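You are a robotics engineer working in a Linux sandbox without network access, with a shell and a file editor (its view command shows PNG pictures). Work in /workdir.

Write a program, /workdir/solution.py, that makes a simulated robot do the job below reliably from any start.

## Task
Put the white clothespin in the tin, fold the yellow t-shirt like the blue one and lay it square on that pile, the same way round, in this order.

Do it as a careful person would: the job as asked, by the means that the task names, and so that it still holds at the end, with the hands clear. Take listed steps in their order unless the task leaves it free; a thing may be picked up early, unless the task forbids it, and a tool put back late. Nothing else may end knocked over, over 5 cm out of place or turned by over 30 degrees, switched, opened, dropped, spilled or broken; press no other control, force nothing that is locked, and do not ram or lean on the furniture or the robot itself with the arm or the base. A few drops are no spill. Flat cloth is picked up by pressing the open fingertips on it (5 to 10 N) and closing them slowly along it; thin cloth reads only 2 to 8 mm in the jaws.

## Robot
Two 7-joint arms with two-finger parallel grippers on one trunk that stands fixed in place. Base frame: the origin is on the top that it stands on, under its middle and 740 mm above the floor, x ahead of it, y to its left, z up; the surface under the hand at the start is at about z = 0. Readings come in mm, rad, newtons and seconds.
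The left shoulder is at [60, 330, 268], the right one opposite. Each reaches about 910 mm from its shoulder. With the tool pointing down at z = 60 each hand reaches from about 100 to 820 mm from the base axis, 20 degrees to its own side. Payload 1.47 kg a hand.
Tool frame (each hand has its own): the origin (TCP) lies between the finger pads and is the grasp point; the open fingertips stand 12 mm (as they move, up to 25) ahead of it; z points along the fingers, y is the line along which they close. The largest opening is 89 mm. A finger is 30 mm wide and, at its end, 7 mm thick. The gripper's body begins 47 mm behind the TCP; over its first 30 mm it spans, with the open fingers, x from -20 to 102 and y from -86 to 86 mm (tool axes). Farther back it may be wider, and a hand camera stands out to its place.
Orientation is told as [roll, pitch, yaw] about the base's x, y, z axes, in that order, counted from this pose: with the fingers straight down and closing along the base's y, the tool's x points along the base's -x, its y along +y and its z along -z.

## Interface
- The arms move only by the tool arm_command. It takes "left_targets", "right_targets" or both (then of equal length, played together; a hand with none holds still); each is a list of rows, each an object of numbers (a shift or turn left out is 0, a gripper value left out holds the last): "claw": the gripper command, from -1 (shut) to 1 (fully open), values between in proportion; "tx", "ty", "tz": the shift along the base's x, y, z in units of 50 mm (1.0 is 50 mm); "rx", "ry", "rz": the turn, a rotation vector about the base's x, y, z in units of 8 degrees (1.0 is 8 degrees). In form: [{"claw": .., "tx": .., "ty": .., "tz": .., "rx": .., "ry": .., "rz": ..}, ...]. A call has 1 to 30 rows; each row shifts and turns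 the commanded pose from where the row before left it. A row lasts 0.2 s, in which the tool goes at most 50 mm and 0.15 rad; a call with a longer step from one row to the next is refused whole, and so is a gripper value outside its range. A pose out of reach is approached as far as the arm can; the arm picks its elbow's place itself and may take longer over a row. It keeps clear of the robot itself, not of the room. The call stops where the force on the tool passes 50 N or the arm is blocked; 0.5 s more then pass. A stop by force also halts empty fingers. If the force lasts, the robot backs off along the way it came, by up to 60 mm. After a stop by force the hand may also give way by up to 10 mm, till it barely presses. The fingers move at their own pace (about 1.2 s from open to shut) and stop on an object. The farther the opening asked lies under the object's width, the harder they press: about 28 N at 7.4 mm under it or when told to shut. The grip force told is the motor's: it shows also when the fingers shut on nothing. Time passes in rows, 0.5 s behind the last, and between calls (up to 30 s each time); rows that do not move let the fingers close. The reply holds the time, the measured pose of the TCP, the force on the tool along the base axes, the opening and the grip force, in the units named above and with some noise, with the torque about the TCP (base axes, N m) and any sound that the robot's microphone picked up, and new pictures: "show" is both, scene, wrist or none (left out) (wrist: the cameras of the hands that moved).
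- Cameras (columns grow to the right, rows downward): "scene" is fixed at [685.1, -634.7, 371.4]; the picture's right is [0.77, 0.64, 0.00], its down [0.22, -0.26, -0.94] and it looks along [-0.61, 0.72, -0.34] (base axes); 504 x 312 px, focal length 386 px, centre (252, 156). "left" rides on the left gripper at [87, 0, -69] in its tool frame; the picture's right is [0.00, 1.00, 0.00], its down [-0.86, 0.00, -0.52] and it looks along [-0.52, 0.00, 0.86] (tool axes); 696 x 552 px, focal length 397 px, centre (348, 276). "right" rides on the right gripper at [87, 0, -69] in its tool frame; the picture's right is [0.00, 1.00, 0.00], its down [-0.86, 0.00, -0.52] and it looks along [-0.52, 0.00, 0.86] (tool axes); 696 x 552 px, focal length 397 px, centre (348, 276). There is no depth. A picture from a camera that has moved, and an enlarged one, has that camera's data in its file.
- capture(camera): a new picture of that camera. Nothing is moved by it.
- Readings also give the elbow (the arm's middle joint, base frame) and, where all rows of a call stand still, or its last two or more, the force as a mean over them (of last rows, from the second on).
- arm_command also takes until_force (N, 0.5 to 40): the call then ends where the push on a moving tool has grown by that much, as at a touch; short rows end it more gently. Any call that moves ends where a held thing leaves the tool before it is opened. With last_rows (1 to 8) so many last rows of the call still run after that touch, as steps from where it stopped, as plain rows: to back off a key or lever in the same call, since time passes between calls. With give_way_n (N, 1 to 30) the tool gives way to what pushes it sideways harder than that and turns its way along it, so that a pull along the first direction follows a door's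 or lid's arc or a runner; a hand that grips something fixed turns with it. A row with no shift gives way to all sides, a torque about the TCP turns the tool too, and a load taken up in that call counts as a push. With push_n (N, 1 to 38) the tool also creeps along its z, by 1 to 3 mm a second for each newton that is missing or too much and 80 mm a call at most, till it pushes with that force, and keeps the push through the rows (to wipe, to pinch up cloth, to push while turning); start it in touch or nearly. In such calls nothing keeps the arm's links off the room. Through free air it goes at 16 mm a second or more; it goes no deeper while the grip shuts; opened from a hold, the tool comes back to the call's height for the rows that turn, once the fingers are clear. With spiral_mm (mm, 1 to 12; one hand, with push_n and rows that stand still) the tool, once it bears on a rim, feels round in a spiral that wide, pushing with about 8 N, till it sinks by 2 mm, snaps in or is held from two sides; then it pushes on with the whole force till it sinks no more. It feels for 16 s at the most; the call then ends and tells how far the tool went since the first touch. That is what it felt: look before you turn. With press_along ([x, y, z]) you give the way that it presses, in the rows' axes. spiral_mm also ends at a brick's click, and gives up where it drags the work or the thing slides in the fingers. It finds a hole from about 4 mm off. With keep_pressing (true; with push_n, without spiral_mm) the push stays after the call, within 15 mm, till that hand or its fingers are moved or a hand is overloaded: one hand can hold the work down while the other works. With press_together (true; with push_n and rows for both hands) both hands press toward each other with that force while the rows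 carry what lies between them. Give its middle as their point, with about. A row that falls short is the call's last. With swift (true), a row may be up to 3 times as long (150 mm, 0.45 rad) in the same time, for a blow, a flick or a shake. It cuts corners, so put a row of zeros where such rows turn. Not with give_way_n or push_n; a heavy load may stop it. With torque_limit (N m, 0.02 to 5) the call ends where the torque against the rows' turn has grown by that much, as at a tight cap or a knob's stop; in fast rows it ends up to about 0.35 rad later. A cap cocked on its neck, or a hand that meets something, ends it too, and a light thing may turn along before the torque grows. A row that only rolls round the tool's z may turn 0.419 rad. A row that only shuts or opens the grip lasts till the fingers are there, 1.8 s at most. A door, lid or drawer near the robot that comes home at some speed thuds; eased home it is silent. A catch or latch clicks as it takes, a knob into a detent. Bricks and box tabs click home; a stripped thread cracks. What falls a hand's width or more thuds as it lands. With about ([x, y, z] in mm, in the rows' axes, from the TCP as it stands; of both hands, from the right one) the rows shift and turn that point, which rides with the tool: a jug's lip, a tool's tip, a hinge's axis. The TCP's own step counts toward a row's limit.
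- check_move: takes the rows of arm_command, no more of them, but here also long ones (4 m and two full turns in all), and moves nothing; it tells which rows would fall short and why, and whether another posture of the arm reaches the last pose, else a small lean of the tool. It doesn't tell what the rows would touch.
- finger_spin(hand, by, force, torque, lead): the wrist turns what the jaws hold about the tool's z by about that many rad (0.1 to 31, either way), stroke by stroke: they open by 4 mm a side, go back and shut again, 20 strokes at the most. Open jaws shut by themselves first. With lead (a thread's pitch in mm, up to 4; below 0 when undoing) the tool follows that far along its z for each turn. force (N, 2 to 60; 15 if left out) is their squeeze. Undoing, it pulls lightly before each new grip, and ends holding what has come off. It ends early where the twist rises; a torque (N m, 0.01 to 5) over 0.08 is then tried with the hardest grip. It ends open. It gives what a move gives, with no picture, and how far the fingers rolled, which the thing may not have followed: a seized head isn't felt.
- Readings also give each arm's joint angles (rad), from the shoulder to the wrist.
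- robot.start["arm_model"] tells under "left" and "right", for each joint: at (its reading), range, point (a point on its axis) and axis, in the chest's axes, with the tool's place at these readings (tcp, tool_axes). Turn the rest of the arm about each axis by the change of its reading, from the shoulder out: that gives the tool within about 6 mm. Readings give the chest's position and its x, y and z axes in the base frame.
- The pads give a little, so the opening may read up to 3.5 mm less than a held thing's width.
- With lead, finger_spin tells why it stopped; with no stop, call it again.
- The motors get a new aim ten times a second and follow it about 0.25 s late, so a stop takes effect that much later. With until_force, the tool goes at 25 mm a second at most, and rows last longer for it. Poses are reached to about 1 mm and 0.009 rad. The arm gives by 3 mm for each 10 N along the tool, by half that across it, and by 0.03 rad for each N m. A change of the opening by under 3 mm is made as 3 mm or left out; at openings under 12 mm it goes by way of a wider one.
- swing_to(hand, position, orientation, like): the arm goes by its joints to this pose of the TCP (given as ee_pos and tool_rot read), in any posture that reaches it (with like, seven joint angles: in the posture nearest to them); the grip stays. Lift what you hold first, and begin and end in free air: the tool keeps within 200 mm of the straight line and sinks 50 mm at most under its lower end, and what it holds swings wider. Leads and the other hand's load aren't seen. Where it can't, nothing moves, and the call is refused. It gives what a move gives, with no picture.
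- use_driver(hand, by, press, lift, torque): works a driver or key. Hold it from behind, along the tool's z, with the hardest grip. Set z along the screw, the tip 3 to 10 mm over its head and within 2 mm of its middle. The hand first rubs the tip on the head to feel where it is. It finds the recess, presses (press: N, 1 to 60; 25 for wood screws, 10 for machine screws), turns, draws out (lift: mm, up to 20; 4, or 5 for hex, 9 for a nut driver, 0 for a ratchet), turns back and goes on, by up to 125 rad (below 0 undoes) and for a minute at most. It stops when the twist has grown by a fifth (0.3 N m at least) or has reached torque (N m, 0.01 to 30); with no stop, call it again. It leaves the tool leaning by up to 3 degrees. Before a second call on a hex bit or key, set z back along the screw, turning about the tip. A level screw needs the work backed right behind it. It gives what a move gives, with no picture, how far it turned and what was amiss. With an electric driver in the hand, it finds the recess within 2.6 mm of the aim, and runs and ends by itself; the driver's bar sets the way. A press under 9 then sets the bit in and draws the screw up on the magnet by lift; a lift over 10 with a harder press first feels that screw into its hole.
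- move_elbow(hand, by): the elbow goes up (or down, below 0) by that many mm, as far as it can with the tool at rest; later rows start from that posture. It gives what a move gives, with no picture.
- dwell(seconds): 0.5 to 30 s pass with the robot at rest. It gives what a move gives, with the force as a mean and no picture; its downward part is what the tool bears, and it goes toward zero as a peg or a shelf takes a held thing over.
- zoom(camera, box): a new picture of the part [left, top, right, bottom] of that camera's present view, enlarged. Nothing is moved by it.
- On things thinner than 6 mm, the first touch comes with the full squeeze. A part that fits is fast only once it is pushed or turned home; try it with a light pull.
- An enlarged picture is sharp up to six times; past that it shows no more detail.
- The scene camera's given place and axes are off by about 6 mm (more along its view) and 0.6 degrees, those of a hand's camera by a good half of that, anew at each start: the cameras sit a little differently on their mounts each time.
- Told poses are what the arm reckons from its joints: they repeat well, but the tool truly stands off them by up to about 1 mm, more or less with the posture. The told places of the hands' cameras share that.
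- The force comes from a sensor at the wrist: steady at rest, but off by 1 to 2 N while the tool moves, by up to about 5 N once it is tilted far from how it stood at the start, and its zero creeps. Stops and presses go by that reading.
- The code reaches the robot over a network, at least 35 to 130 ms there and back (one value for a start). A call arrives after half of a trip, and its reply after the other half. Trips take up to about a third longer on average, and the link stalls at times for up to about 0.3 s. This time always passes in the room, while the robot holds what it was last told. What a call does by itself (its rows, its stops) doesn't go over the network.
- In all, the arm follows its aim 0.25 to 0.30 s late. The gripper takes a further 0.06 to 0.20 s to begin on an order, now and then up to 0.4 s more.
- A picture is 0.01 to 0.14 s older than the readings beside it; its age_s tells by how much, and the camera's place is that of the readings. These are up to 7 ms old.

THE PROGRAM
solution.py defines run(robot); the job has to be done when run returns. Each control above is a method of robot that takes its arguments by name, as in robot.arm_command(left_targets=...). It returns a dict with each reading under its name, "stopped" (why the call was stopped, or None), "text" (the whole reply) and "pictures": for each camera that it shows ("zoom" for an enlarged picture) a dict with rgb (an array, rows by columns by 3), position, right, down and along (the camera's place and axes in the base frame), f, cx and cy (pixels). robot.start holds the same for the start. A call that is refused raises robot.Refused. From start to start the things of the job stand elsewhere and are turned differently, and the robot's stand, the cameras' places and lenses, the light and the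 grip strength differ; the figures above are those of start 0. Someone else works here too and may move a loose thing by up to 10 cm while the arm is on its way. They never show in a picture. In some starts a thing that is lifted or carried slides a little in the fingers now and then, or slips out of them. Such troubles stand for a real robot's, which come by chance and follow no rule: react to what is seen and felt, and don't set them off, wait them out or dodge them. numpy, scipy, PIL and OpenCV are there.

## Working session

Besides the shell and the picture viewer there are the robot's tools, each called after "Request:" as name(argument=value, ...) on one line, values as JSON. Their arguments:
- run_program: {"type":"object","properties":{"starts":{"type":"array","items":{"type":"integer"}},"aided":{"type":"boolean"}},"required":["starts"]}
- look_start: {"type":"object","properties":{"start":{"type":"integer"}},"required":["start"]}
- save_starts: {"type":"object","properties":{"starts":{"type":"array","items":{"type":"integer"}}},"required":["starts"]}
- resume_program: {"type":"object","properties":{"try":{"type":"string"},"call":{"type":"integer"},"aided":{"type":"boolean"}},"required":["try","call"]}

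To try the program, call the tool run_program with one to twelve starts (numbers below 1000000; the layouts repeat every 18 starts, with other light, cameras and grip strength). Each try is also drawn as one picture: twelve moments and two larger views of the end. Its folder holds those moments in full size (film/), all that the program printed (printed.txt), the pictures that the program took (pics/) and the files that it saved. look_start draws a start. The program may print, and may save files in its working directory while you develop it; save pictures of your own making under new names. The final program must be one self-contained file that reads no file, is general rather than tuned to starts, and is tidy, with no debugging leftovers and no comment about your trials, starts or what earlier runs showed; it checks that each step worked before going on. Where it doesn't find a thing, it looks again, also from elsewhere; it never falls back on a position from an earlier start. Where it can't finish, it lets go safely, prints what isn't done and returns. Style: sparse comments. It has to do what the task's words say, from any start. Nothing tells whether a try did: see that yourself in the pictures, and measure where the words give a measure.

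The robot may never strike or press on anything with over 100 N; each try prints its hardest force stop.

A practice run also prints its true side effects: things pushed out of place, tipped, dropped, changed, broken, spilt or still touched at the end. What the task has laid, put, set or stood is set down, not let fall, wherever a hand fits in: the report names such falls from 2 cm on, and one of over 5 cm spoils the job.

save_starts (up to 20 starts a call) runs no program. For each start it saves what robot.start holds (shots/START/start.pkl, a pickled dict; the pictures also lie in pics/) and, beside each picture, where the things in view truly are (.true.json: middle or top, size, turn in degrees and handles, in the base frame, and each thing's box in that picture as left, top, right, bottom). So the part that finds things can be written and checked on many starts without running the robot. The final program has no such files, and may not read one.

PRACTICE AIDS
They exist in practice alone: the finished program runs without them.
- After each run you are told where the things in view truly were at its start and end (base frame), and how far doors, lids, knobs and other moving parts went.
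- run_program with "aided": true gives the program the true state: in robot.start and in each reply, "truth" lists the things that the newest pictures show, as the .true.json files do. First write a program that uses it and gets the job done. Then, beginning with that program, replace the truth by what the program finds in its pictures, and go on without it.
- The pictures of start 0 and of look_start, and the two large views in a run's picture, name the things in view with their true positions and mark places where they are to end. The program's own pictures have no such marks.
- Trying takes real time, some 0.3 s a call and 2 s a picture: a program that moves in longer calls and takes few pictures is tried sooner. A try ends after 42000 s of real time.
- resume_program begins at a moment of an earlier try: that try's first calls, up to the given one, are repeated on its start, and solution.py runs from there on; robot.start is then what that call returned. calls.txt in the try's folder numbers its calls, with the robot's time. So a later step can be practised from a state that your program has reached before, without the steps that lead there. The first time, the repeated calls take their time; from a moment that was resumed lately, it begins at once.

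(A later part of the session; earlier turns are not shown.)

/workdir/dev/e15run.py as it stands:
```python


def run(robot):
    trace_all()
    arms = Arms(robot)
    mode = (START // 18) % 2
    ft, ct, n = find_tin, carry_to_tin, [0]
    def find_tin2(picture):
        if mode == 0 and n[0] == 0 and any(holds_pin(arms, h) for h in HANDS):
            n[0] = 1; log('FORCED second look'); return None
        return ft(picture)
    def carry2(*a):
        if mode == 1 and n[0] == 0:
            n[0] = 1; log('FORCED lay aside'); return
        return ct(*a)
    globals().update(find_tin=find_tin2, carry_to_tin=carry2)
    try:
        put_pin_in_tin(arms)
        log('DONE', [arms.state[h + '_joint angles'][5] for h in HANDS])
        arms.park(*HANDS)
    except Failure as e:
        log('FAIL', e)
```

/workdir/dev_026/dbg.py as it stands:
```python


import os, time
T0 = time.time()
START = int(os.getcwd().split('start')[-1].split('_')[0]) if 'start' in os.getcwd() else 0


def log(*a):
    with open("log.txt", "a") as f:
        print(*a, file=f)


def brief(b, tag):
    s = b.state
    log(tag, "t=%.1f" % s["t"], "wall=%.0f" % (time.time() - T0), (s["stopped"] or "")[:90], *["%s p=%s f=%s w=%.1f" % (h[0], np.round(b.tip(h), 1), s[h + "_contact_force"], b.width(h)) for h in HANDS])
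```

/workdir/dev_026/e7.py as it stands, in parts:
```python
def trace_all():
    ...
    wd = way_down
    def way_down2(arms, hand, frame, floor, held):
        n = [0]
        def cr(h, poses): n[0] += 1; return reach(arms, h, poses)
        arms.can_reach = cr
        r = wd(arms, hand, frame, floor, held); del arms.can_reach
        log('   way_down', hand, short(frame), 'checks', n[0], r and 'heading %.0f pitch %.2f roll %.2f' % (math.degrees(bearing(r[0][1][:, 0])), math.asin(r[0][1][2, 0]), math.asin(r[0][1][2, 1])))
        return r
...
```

Request:
run_program(starts=[258,254,270,277])

```text
start 258: the program crashed; ended at 16 s after 13 calls; force stops 0; side effects: none; picture: runs/030_start258/film.png
truly, at the start (base frame, mm): white clothespin middle [116.0, -228.0, 8.0], turned 18.0 degrees; yellow t-shirt middle [416.0, -39.0, 2.0], its own corners (two of the hem, then the upper outer ends) [[166.0, 98.0, 2.0], [206.0, -233.0, 2.0], [561.0, -276.0, 3.0], [499.0, 225.0, 3.0]], the middle of its top edge [617.0, -15.0, 2.0], 100% lying open; folded blue t-shirt middle [474.0, 380.0, 31.0], turned -88.0 degrees; folded green t-shirt middle [473.0, 384.0, 10.0], turned -91.0 degrees; red tin middle [234.0, 327.0, 18.0], turned -57.0 degrees; spout cup middle [235.0, -378.0, 14.0], turned -90.0 degrees
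truly, at the end (base frame, mm): white clothespin middle [116.0, -228.0, 8.0], turned 18.0 degrees; yellow t-shirt middle [416.0, -39.0, 2.0], its own corners (two of the hem, then the upper outer ends) [[166.0, 98.0, 2.0], [206.0, -233.0, 2.0], [561.0, -276.0, 3.0], [499.0, 225.0, 3.0]], the middle of its top edge [617.0, -15.0, 2.0], 100% lying open; spout cup middle [235.0, -378.0, 14.0], turned -90.0 degrees; drinking disc middle [375.0, -443.0, 11.0], turned -90.0 degrees; pump cover middle [220.0, -452.0, 15.0], turned -90.0 degrees; pump motor middle [225.0, -515.0, 11.0], turned -90.0 degrees; fountain bowl middle [310.0, -650.0, 30.0], turned -90.0 degrees
Traceback (most recent call last):
  File "solution.py", line 805, in run
    put_pin_in_tin(arms)
    ~~~~~~~~~~~~~~^^^^^^
  File "solution.py", line 728, in put_pin_in_tin
    if seen and pick_pin(arms, hand, *seen):
                ~~~~~~~~^^^^^^^^^^^^^^^^^^^
  File "solution.py", line 766, in g
    r = f(*a, **k); log('  ', name, short(r)); return r
  File "solution.py", line 646, in pick_pin
    poses = way_down(arms, hand, pin, 0, held=False, neighbour=neighbour)
TypeError: trace_all.<locals>.way_down2() got an unexpected keyword argument 'neighbour'

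start 254: the program crashed; ended at 17 s after 11 calls; force stops 0; side effects: none; picture: runs/030_start254/film.png
truly, at the start (base frame, mm): white clothespin middle [119.0, 121.0, 8.0], turned -5.0 degrees; yellow t-shirt middle [416.0, 261.0, 2.0], its own corners (two of the hem, then the upper outer ends) [[166.0, 398.0, 2.0], [207.0, 67.0, 2.0], [561.0, 24.0, 3.0], [500.0, 525.0, 3.0]], the middle of its top edge [618.0, 285.0, 2.0], 100% lying open; spout cup middle [235.0, -78.0, 14.0], turned -90.0 degrees; drinking disc middle [375.0, -143.0, 11.0], turned -90.0 degrees; red tin middle [117.0, 619.0, 18.0], turned -117.0 degrees; folded blue t-shirt middle [455.0, 662.0, 31.0], turned -82.0 degrees; folded green t-shirt middle [455.0, 671.0, 10.0], turned -84.0 degrees; pump cover middle [220.0, -152.0, 15.0], turned -90.0 degrees; pump motor middle [225.0, -215.0, 11.0], turned -90.0 degrees
truly, at the end (base frame, mm): white clothespin middle [119.0, 121.0, 8.0], turned -5.0 degrees; yellow t-shirt middle [416.0, 261.0, 2.0], its own corners (two of the hem, then the upper outer ends) [[166.0, 398.0, 2.0], [207.0, 67.0, 2.0], [561.0, 24.0, 3.0], [500.0, 525.0, 3.0]], the middle of its top edge [618.0, 285.0, 2.0], 100% lying open; spout cup middle [235.0, -78.0, 14.0], turned -90.0 degrees; fountain bowl middle [310.0, -350.0, 30.0], turned -90.0 degrees; pump cover middle [220.0, -152.0, 15.0], turned -90.0 degrees; filter holder middle [375.0, -560.0, 11.0], turned -65.0 degrees; foam sleeve middle [225.0, -563.0, 13.0], turned -90.0 degrees; pump motor middle [225.0, -215.0, 11.0], turned -90.0 degrees; drinking disc middle [375.0, -143.0, 11.0], turned -90.0 degrees; charcoal cartridge middle [225.0, -642.0, 8.0], turned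 -90.0 degrees
Traceback (most recent call last):
  File "solution.py", line 805, in run
    put_pin_in_tin(arms)
    ~~~~~~~~~~~~~~^^^^^^
  File "solution.py", line 728, in put_pin_in_tin
    if seen and pick_pin(arms, hand, *seen):
                ~~~~~~~~^^^^^^^^^^^^^^^^^^^
  File "solution.py", line 766, in g
    r = f(*a, **k); log('  ', name, short(r)); return r
  File "solution.py", line 646, in pick_pin
    poses = way_down(arms, hand, pin, 0, held=False, neighbour=neighbour)
TypeError: trace_all.<locals>.way_down2() got an unexpected keyword argument 'neighbour'

start 270: the program crashed; ended at 16 s after 10 calls; force stops 0; side effects: none; picture: runs/030_start270/film.png
truly, at the start (base frame, mm): white clothespin middle [358.0, -301.0, 8.0], turned 19.0 degrees; yellow t-shirt middle [416.0, -39.0, 2.0], its own corners (two of the hem, then the upper outer ends) [[166.0, 98.0, 2.0], [206.0, -233.0, 2.0], [561.0, -276.0, 3.0], [499.0, 225.0, 3.0]], the middle of its top edge [617.0, -15.0, 2.0], 100% lying open; folded blue t-shirt middle [467.0, 365.0, 31.0], turned -95.0 degrees; pink clothespin middle [246.0, 260.0, 12.0], turned -72.0 degrees; red tin middle [224.0, 244.0, 18.0], turned -75.0 degrees; folded green t-shirt middle [465.0, 364.0, 10.0], turned -98.0 degrees; spout cup middle [235.0, -378.0, 14.0], turned -90.0 degrees; drinking disc middle [375.0, -443.0, 11.0], turned -90.0 degrees; pump cover middle [220.0, -452.0, 15.0], turned -90.0 degrees
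truly, at the end (base frame, mm): white clothespin middle [358.0, -301.0, 8.0], turned 19.0 degrees; tin top [224.0, 244.0, 4.0], turned -75.0 degrees; yellow t-shirt middle [416.0, -39.0, 2.0], its own corners (two of the hem, then the upper outer ends) [[166.0, 98.0, 2.0], [206.0, -233.0, 2.0], [561.0, -276.0, 3.0], [499.0, 225.0, 3.0]], the middle of its top edge [617.0, -15.0, 2.0], 100% lying open; spout cup middle [235.0, -378.0, 14.0], turned -90.0 degrees; drinking disc middle [375.0, -443.0, 11.0], turned -90.0 degrees; pump cover middle [220.0, -452.0, 15.0], turned -90.0 degrees; pump motor middle [225.0, -515.0, 11.0], turned -90.0 degrees; folded blue t-shirt middle [467.0, 365.0, 31.0], turned -95.0 degrees; folded green t-shirt middle [465.0, 364.0, 10.0], turned -98.0 degrees; pink clothespin middle [246.0, 260.0, 12.0], turned -72.0 degrees; fountain bowl middle [310.0, -650.0, 30.0], turned -90.0 degrees; red tin middle [224.0, 244.0, 18.0], turned -75.0 degrees
Traceback (most recent call last):
  File "solution.py", line 805, in run
    put_pin_in_tin(arms)
    ~~~~~~~~~~~~~~^^^^^^
  File "solution.py", line 728, in put_pin_in_tin
    if seen and pick_pin(arms, hand, *seen):
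                ~~~~~~~~^^^^^^^^^^^^^^^^^^^
  File "solution.py", line 766, in g
    r = f(*a, **k); log('  ', name, short(r)); return r
  File "solution.py", line 646, in pick_pin
    poses = way_down(arms, hand, pin, 0, held=False, neighbour=neighbour)
TypeError: trace_all.<locals>.way_down2() got an unexpected keyword argument 'neighbour'

start 277: the program crashed; ended at 19 s after 11 calls; force stops 0; side effects: none; picture: runs/030_start277/film.png
truly, at the start (base frame, mm): white clothespin middle [323.0, -314.0, 8.0], turned 24.0 degrees; tin top [62.0, 167.0, 4.0], turned -71.0 degrees; yellow t-shirt middle [366.0, -89.0, 2.0], its own corners (two of the hem, then the upper outer ends) [[116.0, 48.0, 2.0], [157.0, -283.0, 2.0], [511.0, -326.0, 3.0], [449.0, 175.0, 3.0]], the middle of its top edge [567.0, -65.0, 2.0], 100% lying open; fountain bowl middle [260.0, -700.0, 30.0], turned -90.0 degrees; folded blue t-shirt middle [406.0, 299.0, 31.0], turned -75.0 degrees; pump motor middle [175.0, -565.0, 11.0], turned -90.0 degrees; folded green t-shirt middle [405.0, 308.0, 10.0], turned -78.0 degrees; pump cover middle [170.0, -502.0, 15.0], turned -90.0 degrees; drinking disc middle [325.0, -493.0, 11.0], turned -90.0 degrees; fountain leaflet middle [554.0, -750.0, 133.0], turned -90.0 degrees; foam sleeve middle [175.0, -913.0, 13.0], turned -90.0 degrees; filter holder middle [325.0, -910.0, 11.0], turned -65.0 degrees; spout cup middle [185.0, -428.0, 14.0], turned -90.0 degrees
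truly, at the end (base frame, mm): white clothespin middle [323.0, -314.0, 8.0], turned 24.0 degrees; tin top [62.0, 167.0, 4.0], turned -71.0 degrees; yellow t-shirt middle [366.0, -89.0, 2.0], its own corners (two of the hem, then the upper outer ends) [[116.0, 48.0, 2.0], [157.0, -283.0, 2.0], [511.0, -326.0, 3.0], [449.0, 175.0, 3.0]], the middle of its top edge [567.0, -65.0, 2.0], 100% lying open; spout cup middle [185.0, -428.0, 14.0], turned -90.0 degrees; drinking disc middle [325.0, -493.0, 11.0], turned -90.0 degrees; pump cover middle [170.0, -502.0, 15.0], turned -90.0 degrees; pump motor middle [175.0, -565.0, 11.0], turned -90.0 degrees; folded blue t-shirt middle [406.0, 299.0, 31.0], turned -75.0 degrees; folded green t-shirt middle [405.0, 308.0, 10.0], turned -78.0 degrees; fountain bowl middle [260.0, -700.0, 30.0], turned -90.0 degrees
Traceback (most recent call last):
  File "solution.py", line 805, in run
    put_pin_in_tin(arms)
    ~~~~~~~~~~~~~~^^^^^^
  File "solution.py", line 728, in put_pin_in_tin
    if seen and pick_pin(arms, hand, *seen):
                ~~~~~~~~^^^^^^^^^^^^^^^^^^^
  File "solution.py", line 766, in g
    r = f(*a, **k); log('  ', name, short(r)); return r
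  File "solution.py", line 646, in pick_pin
    poses = way_down(arms, hand, pin, 0, held=False, neighbour=neighbour)
TypeError: trace_all.<locals>.way_down2() got an unexpected keyword argument 'neighbour'
```

```bash
cd /workdir; cp dev/solution_030.py solution.py; for d in runs/030*; do echo $d; grep -h "FORCED\|pick_pin\|set_pin_down\|pin_is_in\|DONE\|FAIL\|SHORT" $d/log.txt | cut -c1-200 | tr '\n' ';'; echo; done
```

```text
runs/030_start254

runs/030_start258

runs/030_start270

runs/030_start277
```

```bash
cd /workdir; sed -i 's/def way_down2(arms, hand, frame, floor, held):/def way_down2(arms, hand, frame, floor, held, **kw):/; s/wd(arms, hand, frame, floor, held)/wd(arms, hand, frame, floor, held, **kw)/' dev/e7.py; grep -n "wd(" dev/e7.py; cat dev/p1_geo.py dev/p2_vis.py dev/p3_arm.py dev/p4_pin.py dev/dbg.py dev/e7.py dev/e15run.py > solution.py; python3 dev/mock.py 0 2>&1 | tail -2;  grep -h "FORCED\|pick_pin\|set_pin_down\|pin_is_in\|DONE\|FAIL" out/mock_start0/log.txt | tr '\n' ';'
```

```text
32:        r = wd(arms, hand, frame, floor, held, **kw); del arms.can_reach
t 45 stage 0 pin [ 0. -8.] packet [-132. -432.] 11.9
   pick_pin True;FORCED second look;   set_pin_down True;   pin_is_in_tin True;DONE [0, 0];
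```

Request:
run_program(starts=[258,270,277])

```text
start 258: the program ran to its end; ended at 95 s after 66 calls; force stops 0; side effects: none; picture: runs/031_start258/film.png
truly, at the start (base frame, mm): white clothespin middle [116.0, -228.0, 8.0], turned 18.0 degrees; yellow t-shirt middle [416.0, -39.0, 2.0], its own corners (two of the hem, then the upper outer ends) [[166.0, 98.0, 2.0], [206.0, -233.0, 2.0], [561.0, -276.0, 3.0], [499.0, 225.0, 3.0]], the middle of its top edge [617.0, -15.0, 2.0], 100% lying open; folded blue t-shirt middle [474.0, 380.0, 31.0], turned -88.0 degrees; folded green t-shirt middle [473.0, 384.0, 10.0], turned -91.0 degrees; red tin middle [234.0, 327.0, 18.0], turned -57.0 degrees; spout cup middle [235.0, -378.0, 14.0], turned -90.0 degrees
truly, at the end (base frame, mm): white clothespin middle [226.0, 322.0, 12.0], turned -57.0 degrees; tin top [231.0, 332.0, 4.0], turned -58.0 degrees; yellow t-shirt middle [416.0, -39.0, 2.0], its own corners (two of the hem, then the upper outer ends) [[166.0, 98.0, 2.0], [206.0, -233.0, 2.0], [561.0, -276.0, 3.0], [499.0, 225.0, 3.0]], the middle of its top edge [617.0, -15.0, 2.0], 100% lying open; folded blue t-shirt middle [474.0, 380.0, 31.0], turned -88.0 degrees; drinking disc middle [375.0, -443.0, 11.0], turned -90.0 degrees; spout cup middle [235.0, -378.0, 14.0], turned -90.0 degrees; pink clothespin middle [247.0, 354.0, 12.0], turned -55.0 degrees; folded green t-shirt middle [473.0, 384.0, 10.0], turned -91.0 degrees; red tin middle [231.0, 332.0, 18.0], turned -58.0 degrees; pump cover middle [220.0, -452.0, 15.0], turned -90.0 degrees; pump motor middle [225.0, -515.0, 11.0], turned -90.0 degrees; fountain bowl middle [310.0, -650.0, 30.0], turned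 -90.0 degrees

start 270: the program ran to its end; ended at 99 s after 61 calls; force stops 0; side effects: none; picture: runs/031_start270/film.png
truly, at the start (base frame, mm): white clothespin middle [358.0, -301.0, 8.0], turned 19.0 degrees; yellow t-shirt middle [416.0, -39.0, 2.0], its own corners (two of the hem, then the upper outer ends) [[166.0, 98.0, 2.0], [206.0, -233.0, 2.0], [561.0, -276.0, 3.0], [499.0, 225.0, 3.0]], the middle of its top edge [617.0, -15.0, 2.0], 100% lying open; folded blue t-shirt middle [467.0, 365.0, 31.0], turned -95.0 degrees; pink clothespin middle [246.0, 260.0, 12.0], turned -72.0 degrees; red tin middle [224.0, 244.0, 18.0], turned -75.0 degrees; folded green t-shirt middle [465.0, 364.0, 10.0], turned -98.0 degrees; spout cup middle [235.0, -378.0, 14.0], turned -90.0 degrees; drinking disc middle [375.0, -443.0, 11.0], turned -90.0 degrees; pump cover middle [220.0, -452.0, 15.0], turned -90.0 degrees
truly, at the end (base frame, mm): white clothespin middle [216.0, 240.0, 12.0], turned 105.0 degrees; tin top [224.0, 244.0, 4.0], turned -75.0 degrees; yellow t-shirt middle [416.0, -39.0, 2.0], its own corners (two of the hem, then the upper outer ends) [[166.0, 98.0, 2.0], [206.0, -233.0, 2.0], [561.0, -276.0, 3.0], [499.0, 225.0, 3.0]], the middle of its top edge [617.0, -15.0, 2.0], 100% lying open; folded blue t-shirt middle [467.0, 365.0, 31.0], turned -95.0 degrees; drinking disc middle [375.0, -443.0, 11.0], turned -90.0 degrees; spout cup middle [235.0, -378.0, 14.0], turned -90.0 degrees; folded green t-shirt middle [465.0, 364.0, 10.0], turned -98.0 degrees; pump cover middle [220.0, -452.0, 15.0], turned -90.0 degrees; pink clothespin middle [246.0, 260.0, 12.0], turned -72.0 degrees; pump motor middle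 [225.0, -515.0, 11.0], turned -90.0 degrees; red tin middle [224.0, 244.0, 18.0], turned -75.0 degrees; fountain bowl middle [310.0, -650.0, 30.0], turned -90.0 degrees

start 277: the program ran to its end; ended at 102 s after 61 calls; force stops 0; side effects: none; picture: runs/031_start277/film.png
truly, at the start (base frame, mm): white clothespin middle [323.0, -314.0, 8.0], turned 24.0 degrees; tin top [62.0, 167.0, 4.0], turned -71.0 degrees; yellow t-shirt middle [366.0, -89.0, 2.0], its own corners (two of the hem, then the upper outer ends) [[116.0, 48.0, 2.0], [157.0, -283.0, 2.0], [511.0, -326.0, 3.0], [449.0, 175.0, 3.0]], the middle of its top edge [567.0, -65.0, 2.0], 100% lying open; fountain bowl middle [260.0, -700.0, 30.0], turned -90.0 degrees; folded blue t-shirt middle [406.0, 299.0, 31.0], turned -75.0 degrees; pump motor middle [175.0, -565.0, 11.0], turned -90.0 degrees; folded green t-shirt middle [405.0, 308.0, 10.0], turned -78.0 degrees; pump cover middle [170.0, -502.0, 15.0], turned -90.0 degrees; drinking disc middle [325.0, -493.0, 11.0], turned -90.0 degrees; fountain leaflet middle [554.0, -750.0, 133.0], turned -90.0 degrees; foam sleeve middle [175.0, -913.0, 13.0], turned -90.0 degrees; filter holder middle [325.0, -910.0, 11.0], turned -65.0 degrees; spout cup middle [185.0, -428.0, 14.0], turned -90.0 degrees
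truly, at the end (base frame, mm): white clothespin middle [52.0, 164.0, 12.0], turned 108.0 degrees; tin top [62.0, 167.0, 4.0], turned -71.0 degrees; yellow t-shirt middle [366.0, -89.0, 2.0], its own corners (two of the hem, then the upper outer ends) [[116.0, 47.0, 2.0], [156.0, -282.0, 2.0], [511.0, -326.0, 2.0], [449.0, 175.0, 3.0]], the middle of its top edge [567.0, -65.0, 2.0], 100% lying open; folded blue t-shirt middle [406.0, 299.0, 31.0], turned -75.0 degrees; folded green t-shirt middle [405.0, 308.0, 10.0], turned -78.0 degrees; drinking disc middle [325.0, -493.0, 11.0], turned -90.0 degrees; spout cup middle [185.0, -428.0, 14.0], turned -90.0 degrees; pump cover middle [170.0, -502.0, 15.0], turned -90.0 degrees; pump motor middle [175.0, -565.0, 11.0], turned -90.0 degrees; fountain bowl middle [260.0, -700.0, 30.0], turned -90.0 degrees
```

```bash
cd /workdir; cp dev/solution_030.py solution.py; for d in runs/031*; do echo $d; grep -h "FORCED\|pick_pin\|set_pin_down\|pin_is_in\|DONE\|FAIL\|SHORT" $d/log.txt | cut -c1-200 | tr '\n' ';'; echo; done
```

```text
runs/031_start258
   pick_pin True;FORCED second look;   set_pin_down False;   set_pin_down True;   pin_is_in_tin True;DONE [1.602, 1.482];
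runs/031_start270
   pick_pin True;FORCED lay aside;   set_pin_down True;   pick_pin True;   set_pin_down True;   pin_is_in_tin True;DONE [1.405, 1.477];
runs/031_start277
   pick_pin True;FORCED lay aside;   set_pin_down True;   pick_pin True;   set_pin_down True;   pin_is_in_tin True;DONE [1.457, 0.096];
```

```bash
cd /workdir && cmp solution.py dev/solution_030.py && echo same && wc -l solution.py && ls runs | tail -20
```

```text
same
1004 solution.py
027_start218
027_start220
027_start222
027_start223
027_start225
027_start228
027_start229
027_start230
027_start231
027_start233
027_start246
028_start222
029_start222
030_start254
030_start258
030_start270
030_start277
031_start258
031_start270
031_start277
```

```bash
cd /workdir && sed -n 1,420p solution.py
```

```text
import contextlib
import itertools
import math
from collections import namedtuple

import cv2
import numpy as np
from scipy.spatial.transform import Rotation

HANDS = ("left", "right")
SHOULDER = {"left": np.array([60.0, 330.0, 268.0]), "right": np.array([60.0, -330.0, 268.0])}
POSTS = np.array([SHOULDER["left"][:2], SHOULDER["right"][:2], (0.0, 0.0)])  # the arms' columns and the trunk
FRONT = 240.0  # from here on the hands are clear of them
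DOWN = np.diag([-1.0, 1.0, -1.0])
UP = np.array([0.0, 0.0, 1.0])
OPEN = 89.0
FINGERTIP = 25.0
WRIST = 247.0
CAMERA = np.array([87.0, 0.0, -69.0])
FINGERTIPS_SEEN = np.array([0.0, 20.2, 105.7])  # the middle of the open fingertips, in camera axes
FINGERTIPS_APART = 96.8
PIN_TOP = 16.0
TIN_TOP = 35.0
PILE_TOP = 42.0

Tin = namedtuple("Tin", "frame length width lane")
Cloth = namedtuple("Cloth", "frame length width outline")  # the frame lies in the middle of the near edge


class Failure(Exception):
    """A step that could not be done."""


# ---------------------------------------------------------------- geometry

def unit(v):
    v = np.asarray(v, float)
    return v / max(np.linalg.norm(v), 1e-9)


def wrap(angle, period=2 * math.pi):
    return (angle + period / 2) % period - period / 2


def at(xy, z=0.0):
    return np.array([xy[0], xy[1], z], float)


def bearing(v):
    return math.atan2(v[1], v[0])


def turn(vector):
    return Rotation.from_rotvec(vector).as_matrix()


def tool(heading):
    """Fingers straight down, the camera's side towards the heading."""
    return turn(UP * (heading + math.pi)) @ DOWN


def tilted(R, towards, angle):
    """Swings the fingertips towards a level direction."""
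    return turn(np.cross(unit(at(towards)), UP) * angle) @ R


def outward(hand, xy):
    return np.asarray(xy)[:2] - SHOULDER[hand][:2]


def tip_pose(tip, R, width=None):
    return tip - FINGERTIP * R[:, 2], R, width


def stretch(hand, pose):
    """Distance from the shoulder to the wrist."""
    axis = pose[1][:, 2]
    d = pose[0] - WRIST * axis - SHOULDER[hand]
    along = d @ axis
    return math.hypot(along, np.linalg.norm(d - along * axis) - 76)


def reaching(hand, tip, R, plane, width=None):
    """The fingertip pose, tilted within an upright plane as little as the reach allows."""
    poses = [tip_pose(tip, tilted(R, plane, math.radians(a)), width) for a in sorted(range(-44, 45, 2), key=abs)]
    return min(poses, key=lambda pose: max(stretch(hand, pose), 620))


def view_pose(target, heading, distance, pitch=0.35, width=OPEN):
    """Puts the target into the part of the picture that the fingers leave free."""
    R = tilted(tool(heading), (math.cos(heading), math.sin(heading)), pitch)
    return target - R @ (unit([-0.385, 0, 0.923]) * distance + CAMERA), R, width


class Frame:
    """A place and heading on the table: u runs along the heading, v to its left."""

    def __init__(self, origin, heading):
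        self.origin = np.array(origin[:2], float)
        self.heading = float(heading)
        self.ahead = np.array([math.cos(heading), math.sin(heading)])
        self.left = np.array([-self.ahead[1], self.ahead[0]])

    def __call__(self, u, v):
        return self.origin + self.ahead * u + self.left * v

    def local(self, xy):
        d = np.asarray(xy)[..., :2] - self.origin
        return np.stack([d @ self.ahead, d @ self.left], -1)

    def moved(self, u, v, angle=0.0):
        return Frame(self(u, v), self.heading + angle)


# ---------------------------------------------------------------- seeing

def disc(size):
    size = max(3, int(size) | 1)
    return cv2.getStructuringElement(cv2.MORPH_ELLIPSE, (size, size))


def area(points):
    return cv2.contourArea(points.astype(np.float32))


def outlines(mask, least):
    """Outer contours in pixels, the largest first."""
    found, _ = cv2.findContours(mask.astype(np.uint8), cv2.RETR_EXTERNAL, cv2.CHAIN_APPROX_NONE)
    return sorted((c[:, 0] for c in found if cv2.contourArea(c) >= least), key=lambda c: -area(c))


class Picture:
    def __init__(self, data):
        self.position = np.array(data["position"], float)
        self.axes = np.array([data["right"], data["down"], data["along"]], float).T
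        self.f, self.centre = data["f"], np.array([data["cx"], data["cy"]])
        rgb = cv2.GaussianBlur(data["rgb"].astype(np.float32) / 255, (0, 0), 0.8)
        h, s, v = self.hue, self.saturation, self.value = cv2.split(cv2.cvtColor(rgb, cv2.COLOR_RGB2HSV))
        brown = (h > 12) & (h < 33) & (s > 0.3) & (v > 0.2)
        table = np.clip(np.median(h[brown]), 19, 29) if brown.mean() > 0.08 else 24
        tint = wrap(h - table, 360)
        self.wood = (abs(tint) < 11) & (s * v > 0.09)
        self.yellow = (tint > 9.5) & (tint < 45) & (s > 0.42) & (v > 0.22)
        self.red = (tint < -11) & (tint > -80) & (s > 0.22) & (v > 0.1)  # pink as well
        self.blue = (h > 195) & (h < 245) & (s > 0.3) & (v > 0.15)

    def on_plane(self, pixels, z):
        rays = np.c_[(pixels - self.centre) / self.f, np.ones(len(pixels))] @ self.axes.T
        reach = (z - self.position[2]) / np.minimum(rays[:, 2], -1e-3)
        return (self.position + rays * reach[:, None])[:, :2]

    def pixels(self, mm):
        return mm * self.f / self.position[2]

    def filled(self, outline):
        return cv2.fillPoly(np.zeros(self.hue.shape, np.uint8), [outline], 1)

    def whole(self, outline):
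        return outline.min() > 1 and (outline.max(0) < np.array(self.hue.shape[::-1]) - 2).all()

    def footprint(self, outline, bottom, top):
        """What the outline of a solid, convex thing leaves for its ground plan."""
        hull = cv2.convexHull(outline)[:, 0]
        low, high = (self.on_plane(hull, z).astype(np.float32) for z in (bottom, top))
        size, common = cv2.intersectConvexConvex(low, high)
        return common[:, 0].astype(float) if size > 50 else high.astype(float)

    def mount_error(self):
        """How far the camera sits from its told place, from where it sees the open fingertips."""
        dark = ((self.saturation * self.value < 0.09) & (self.value < 0.55)).astype(np.uint8)
        tips = []
        for column in (106, 470):
            patch = cv2.morphologyEx(dark[305:410, column:column + 120], cv2.MORPH_OPEN, np.ones((5, 5), np.uint8))
            labels = cv2.connectedComponents(patch)[1]
            if not labels[-1].any():
                return None
            finger = labels == np.bincount(labels[-1][labels[-1] > 0]).argmax()
            widths = finger.sum(1)
            top = int(np.argmax(widths >= 12))
            if not (0 < top < 75 and 25 < widths[top + 5] < 37 and 43 < widths[top + 25] < 61):
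                return None
            tips.append([column + np.nonzero(finger[top + 2:top + 8])[1].mean(), 305 + top])
        a, b = (np.array(tips) - self.centre) / self.f
        if abs(a[1] - b[1]) > 0.015:
            return None
        return FINGERTIPS_SEEN - np.r_[(a + b) / 2, 1] * FINGERTIPS_APART / (b[0] - a[0])


def boxed(points, heading):
    """Centre frame, length and width of the points' box along a heading."""
    frame = Frame((0, 0), heading)
    low, high = frame.local(points).min(0), frame.local(points).max(0)
    return frame.moved(*(low + high) / 2), *(high - low)


def long_axis(polygon):
    m = cv2.moments(polygon.astype(np.float32))
    return math.atan2(2 * m["mu11"], m["mu20"] - m["mu02"]) / 2


def tightest_box(points):
    _, (a, b), degrees = cv2.minAreaRect(points.astype(np.float32))
    return boxed(points, wrap(math.radians(degrees) + (0 if a >= b else math.pi / 2), math.pi))


def pale_outlines(picture, pale):
    """Small pale patches with their mask; the stricter pass parts them from glare on the table."""
    rise = cv2.morphologyEx(pale, cv2.MORPH_TOPHAT, np.ones((int(picture.pixels(45)) | 1,) * 2, np.uint8))
    for least, saturation in ((0.2, 0.3), (0.33, 0.2)):
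        mask = (rise > least) & (picture.saturation < saturation) & (picture.value > 0.45) & ~picture.red
        mask = cv2.morphologyEx(mask.astype(np.uint8), cv2.MORPH_CLOSE, disc(picture.pixels(4)))
        for outline in filter(picture.whole, outlines(mask, 40)):
            yield outline, mask


def find_pin(picture):
    """Centre frame of the white clothespin: a small, slim, pale thing that lies by itself."""
    pale = picture.value * (1 - picture.saturation)
    found = []
    for outline, mask in pale_outlines(picture, pale):
        hull = cv2.convexHull(outline)[:, 0]
        shape = picture.on_plane(hull, PIN_TOP - 3)
        frame, length, width = boxed(shape, long_axis(shape))
        if not (62 < length < 98 and 9 < width < 42) or np.linalg.norm(POSTS - frame.origin, axis=1).min() < 75:
            continue
        body = picture.filled(hull)
        ring = cv2.dilate(body, disc(picture.pixels(16))) > cv2.dilate(body, disc(picture.pixels(6)))
        alone = (picture.wood | picture.yellow | picture.red)[ring].mean()
        contrast = np.percentile(pale[body > 0], 75) - np.percentile(pale[ring], 60)
        white = ((mask & body) > 0) & (picture.saturation < 0.23)
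        if alone > 0.7 and contrast > 0.25 and white.sum() > 0.33 * body.sum():
            plan = picture.footprint(outline, 1, PIN_TOP)
            found.append((alone + contrast - abs(length - 77) / 40, boxed(plan, frame.heading)[0]))
    return max(found, key=lambda f: f[0])[1] if found else None


def inspect_pin(picture):
    """The pin, and the direction of a thing that stands close beside it (zero if there is none)."""
    pin = find_pin(picture)
    if pin is None:
        return None
    bare = (picture.wood | picture.yellow).astype(np.uint8)
    things = cv2.morphologyEx(bare, cv2.MORPH_CLOSE, disc(picture.pixels(6))) == 0
    u, v = pin.local(picture.on_plane(np.argwhere(things)[:, ::-1], PIN_TOP)).T
    excess = np.sign(v[(abs(u) < 20) & (abs(v) > 20) & (abs(v) < 44)]).sum()
    return pin, pin.left * np.sign(excess) * (abs(excess) > picture.pixels(14) ** 2)


def find_tin(picture):
    """Centre frame of the red tin, its size, and the middle of the widest free lane in it."""
    mask = cv2.morphologyEx((picture.red & (picture.saturation > 0.3)).astype(np.uint8), cv2.MORPH_OPEN, disc(3))
    mask = cv2.morphologyEx(mask, cv2.MORPH_CLOSE, disc(picture.pixels(8)))
    for outline in filter(picture.whole, outlines(mask, 600)):
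        frame, length, width = tightest_box(picture.footprint(outline, 8, TIN_TOP))
        body = picture.filled(cv2.convexHull(outline)[:, 0]) > 0
        red = body & picture.red
        if not (100 < length < 150 and 62 < width < 108 and red.sum() > 0.55 * body.sum()):
            continue
        hue = wrap(picture.hue, 360)
        pinker = red & (hue < np.median(hue[red]) - 10) & (picture.value > np.median(picture.value[red]))
        lane = 0.0
        for pink in outlines(pinker, picture.pixels(11) ** 2)[:1]:
            across = frame.local(picture.on_plane(pink, PIN_TOP + 2))[:, 1]
            lanes = (-width / 2 + 8, across.min()), (across.max(), width / 2 - 8)
            lane = float(np.mean(max(lanes, key=lambda ends: ends[1] - ends[0])))
        return Tin(frame, length, width, lane)
    return None


def spans(points, axis, places):
    """The lowest and highest crossing of an outline with lines across the given axis."""
    p, q = points, np.roll(points, -1, 0)
    ends = np.zeros((len(places), 2))
    for i, place in enumerate(places):
        k = (p[:, axis] <= place) != (q[:, axis] <= place)
        if k.any():
            share = (place - p[k, axis]) / (q[k, axis] - p[k, axis])
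            across = p[k, 1 - axis] + share * (q[k, 1 - axis] - p[k, 1 - axis])
            ends[i] = across.min(), across.max()
    return ends


def slope(x, y):
    i, j = np.triu_indices(len(x), len(x) // 3)
    return float(np.median((y[j] - y[i]) / (x[j] - x[i])))


def measure(outline, heading, straight=0.8):
    """Fits the near edge and, over a share of the length, the two sides of a piece of cloth."""
    frame = Frame(outline.mean(0), heading)
    for _ in range(3):
        uv = frame.local(outline)
        us = uv[:, 0].min() + np.ptp(uv[:, 0]) * np.linspace(0.12, straight, 24)
        sides = spans(uv, 0, us)
        right, left = np.median(sides, 0)
        vs = right + (left - right) * np.linspace(0.2, 0.8, 24)
        near = spans(uv, 1, vs)[:, 0]
        skew = (slope(us, sides[:, 0]) + slope(us, sides[:, 1]) - slope(vs, near)) / 3
        frame = frame.moved(np.median(near), (left + right) / 2, math.atan(skew))
    uv = frame.local(outline)
    return Cloth(frame, uv[:, 0].max(), left - right, uv)


def yellow_outline(picture):
    mask = cv2.morphologyEx(picture.yellow.astype(np.uint8), cv2.MORPH_OPEN, disc(3))
    return next(iter(outlines(mask, picture.pixels(110) ** 2)), None)


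def find_yellow(picture):
    outline = yellow_outline(picture)
    return None if outline is None else boxed(picture.on_plane(outline, 3), 0)[0]


def collar_heading(outline):
    """Along a spread shirt's line of symmetry, towards the end with the sleeves."""
    m = cv2.moments(outline.astype(np.float32))
    middle = m["m10"] / m["m00"], m["m01"] / m["m00"]
    places = np.linspace(-170, 170, 18)

    def profile(heading):
        return spans(Frame(middle, heading).local(outline), 0, places)

    heading = min(np.radians(np.arange(-90, 90, 3)), key=lambda a: abs(profile(a).sum(1)).mean())
    widths = np.diff(profile(heading))[:, 0]
    return heading if places[widths.argmax()] > 0 else wrap(heading + math.pi)


def blue_outlines(picture):
    """Blue patches that bear a pale print, with the print's pixels."""
    mask = cv2.morphologyEx(picture.blue.astype(np.uint8), cv2.MORPH_OPEN, disc(3))
    for outline in outlines(mask, picture.pixels(70) ** 2):
        body = picture.filled(cv2.convexHull(outline)[:, 0]) > 0
        marks = body & (picture.saturation < 0.2) & (picture.value > np.median(picture.value[body]))
        if marks.sum() > 0.02 * body.sum():
            yield outline, np.argwhere(marks)[:, ::-1]


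def find_blue(picture):
    for outline, _ in blue_outlines(picture):
        return boxed(picture.on_plane(outline, PILE_TOP), 0)[0]
    return None


def find_pile(picture):
    """The folded blue shirt, headed from its fold, where the print is, to its collar."""
    for outline, marks in blue_outlines(picture):
        shape = picture.on_plane(outline, PILE_TOP - 5)
        frame, length, width = tightest_box(shape)
        if picture.whole(outline) and 140 < width < length < 300 and area(shape) > 0.83 * length * width:
            flipped = frame.local(picture.on_plane(marks, PILE_TOP))[:, 0].mean() > 0
            return measure(shape, wrap(frame.heading + math.pi * flipped), 0.7)
    return None


# ---------------------------------------------------------------- motion

def claw(width):
    return float(np.clip(2 * width / OPEN - 1, -1, 1))


def row_count(pairs, step):
    return max(1, *(math.ceil(max(np.linalg.norm(b[0] - a[0]) / step,
                                  Rotation.from_matrix(b[1] @ a[1].T).magnitude() / 0.14)) for a, b in pairs))


def between(a, b, k):
    spin = Rotation.from_matrix(b[1] @ a[1].T).as_rotvec()
    return a[0] + (b[0] - a[0]) * k, turn(spin * k) @ a[1], b[2]


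def rows_along(start, poses):
    rows = []
    for a, b in zip([start] + poses, poses):
        step = (b[0] - a[0]) / 50
        spin = Rotation.from_matrix(b[1] @ a[1].T).as_rotvec() / math.radians(8)
        rows.append(dict(zip(("tx", "ty", "tz", "rx", "ry", "rz"), map(float, (*step, *spin)))))
        if b[2] is not None:
            rows[-1]["claw"] = claw(b[2])
    return rows


def polar(hand, pose):
    """Radius, bearing and height about the arm's own base, the wrist's twist and the tool's tilt."""
    p, R = pose[:2]
    d = outward(hand, p)
    heading = bearing(R[:, 0])
    tilt = Rotation.from_matrix(tool(heading).T @ R).as_rotvec()
    return np.array([np.linalg.norm(d), bearing(d), p[2], wrap(heading - bearing(d)), *tilt])


def from_polar(hand, c, width):
    xy = SHOULDER[hand][:2] + c[0] * np.array([math.cos(c[1]), math.sin(c[1])])
    return at(xy, c[2]), tool(c[1] + c[3]) @ turn(c[4:]), width


def in_front(pose):
    """Where a pose between the robot's posts is entered from and left to."""
    p = pose[0].copy()
    if np.linalg.norm(POSTS - p[:2], axis=1).min() < 210:
        p[0] = max(p[0], FRONT)
    return p, pose[1], pose[2]


class Arms:
    """Poses are (TCP, rotation matrix, opening or None)."""

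    def __init__(self, robot):
        self.robot = robot
        self.state = robot.start
        self.mount_errors = {hand: [] for hand in HANDS}

    def note(self, reply):
        if "left_ee_pos" in reply:
            self.state = reply
        return reply

    def pose(self, hand):
        R = Rotation.from_euler("xyz", self.state[hand + "_tool_rot"]).as_matrix() @ DOWN
        return np.array(self.state[hand + "_ee_pos"], float), R, None
```

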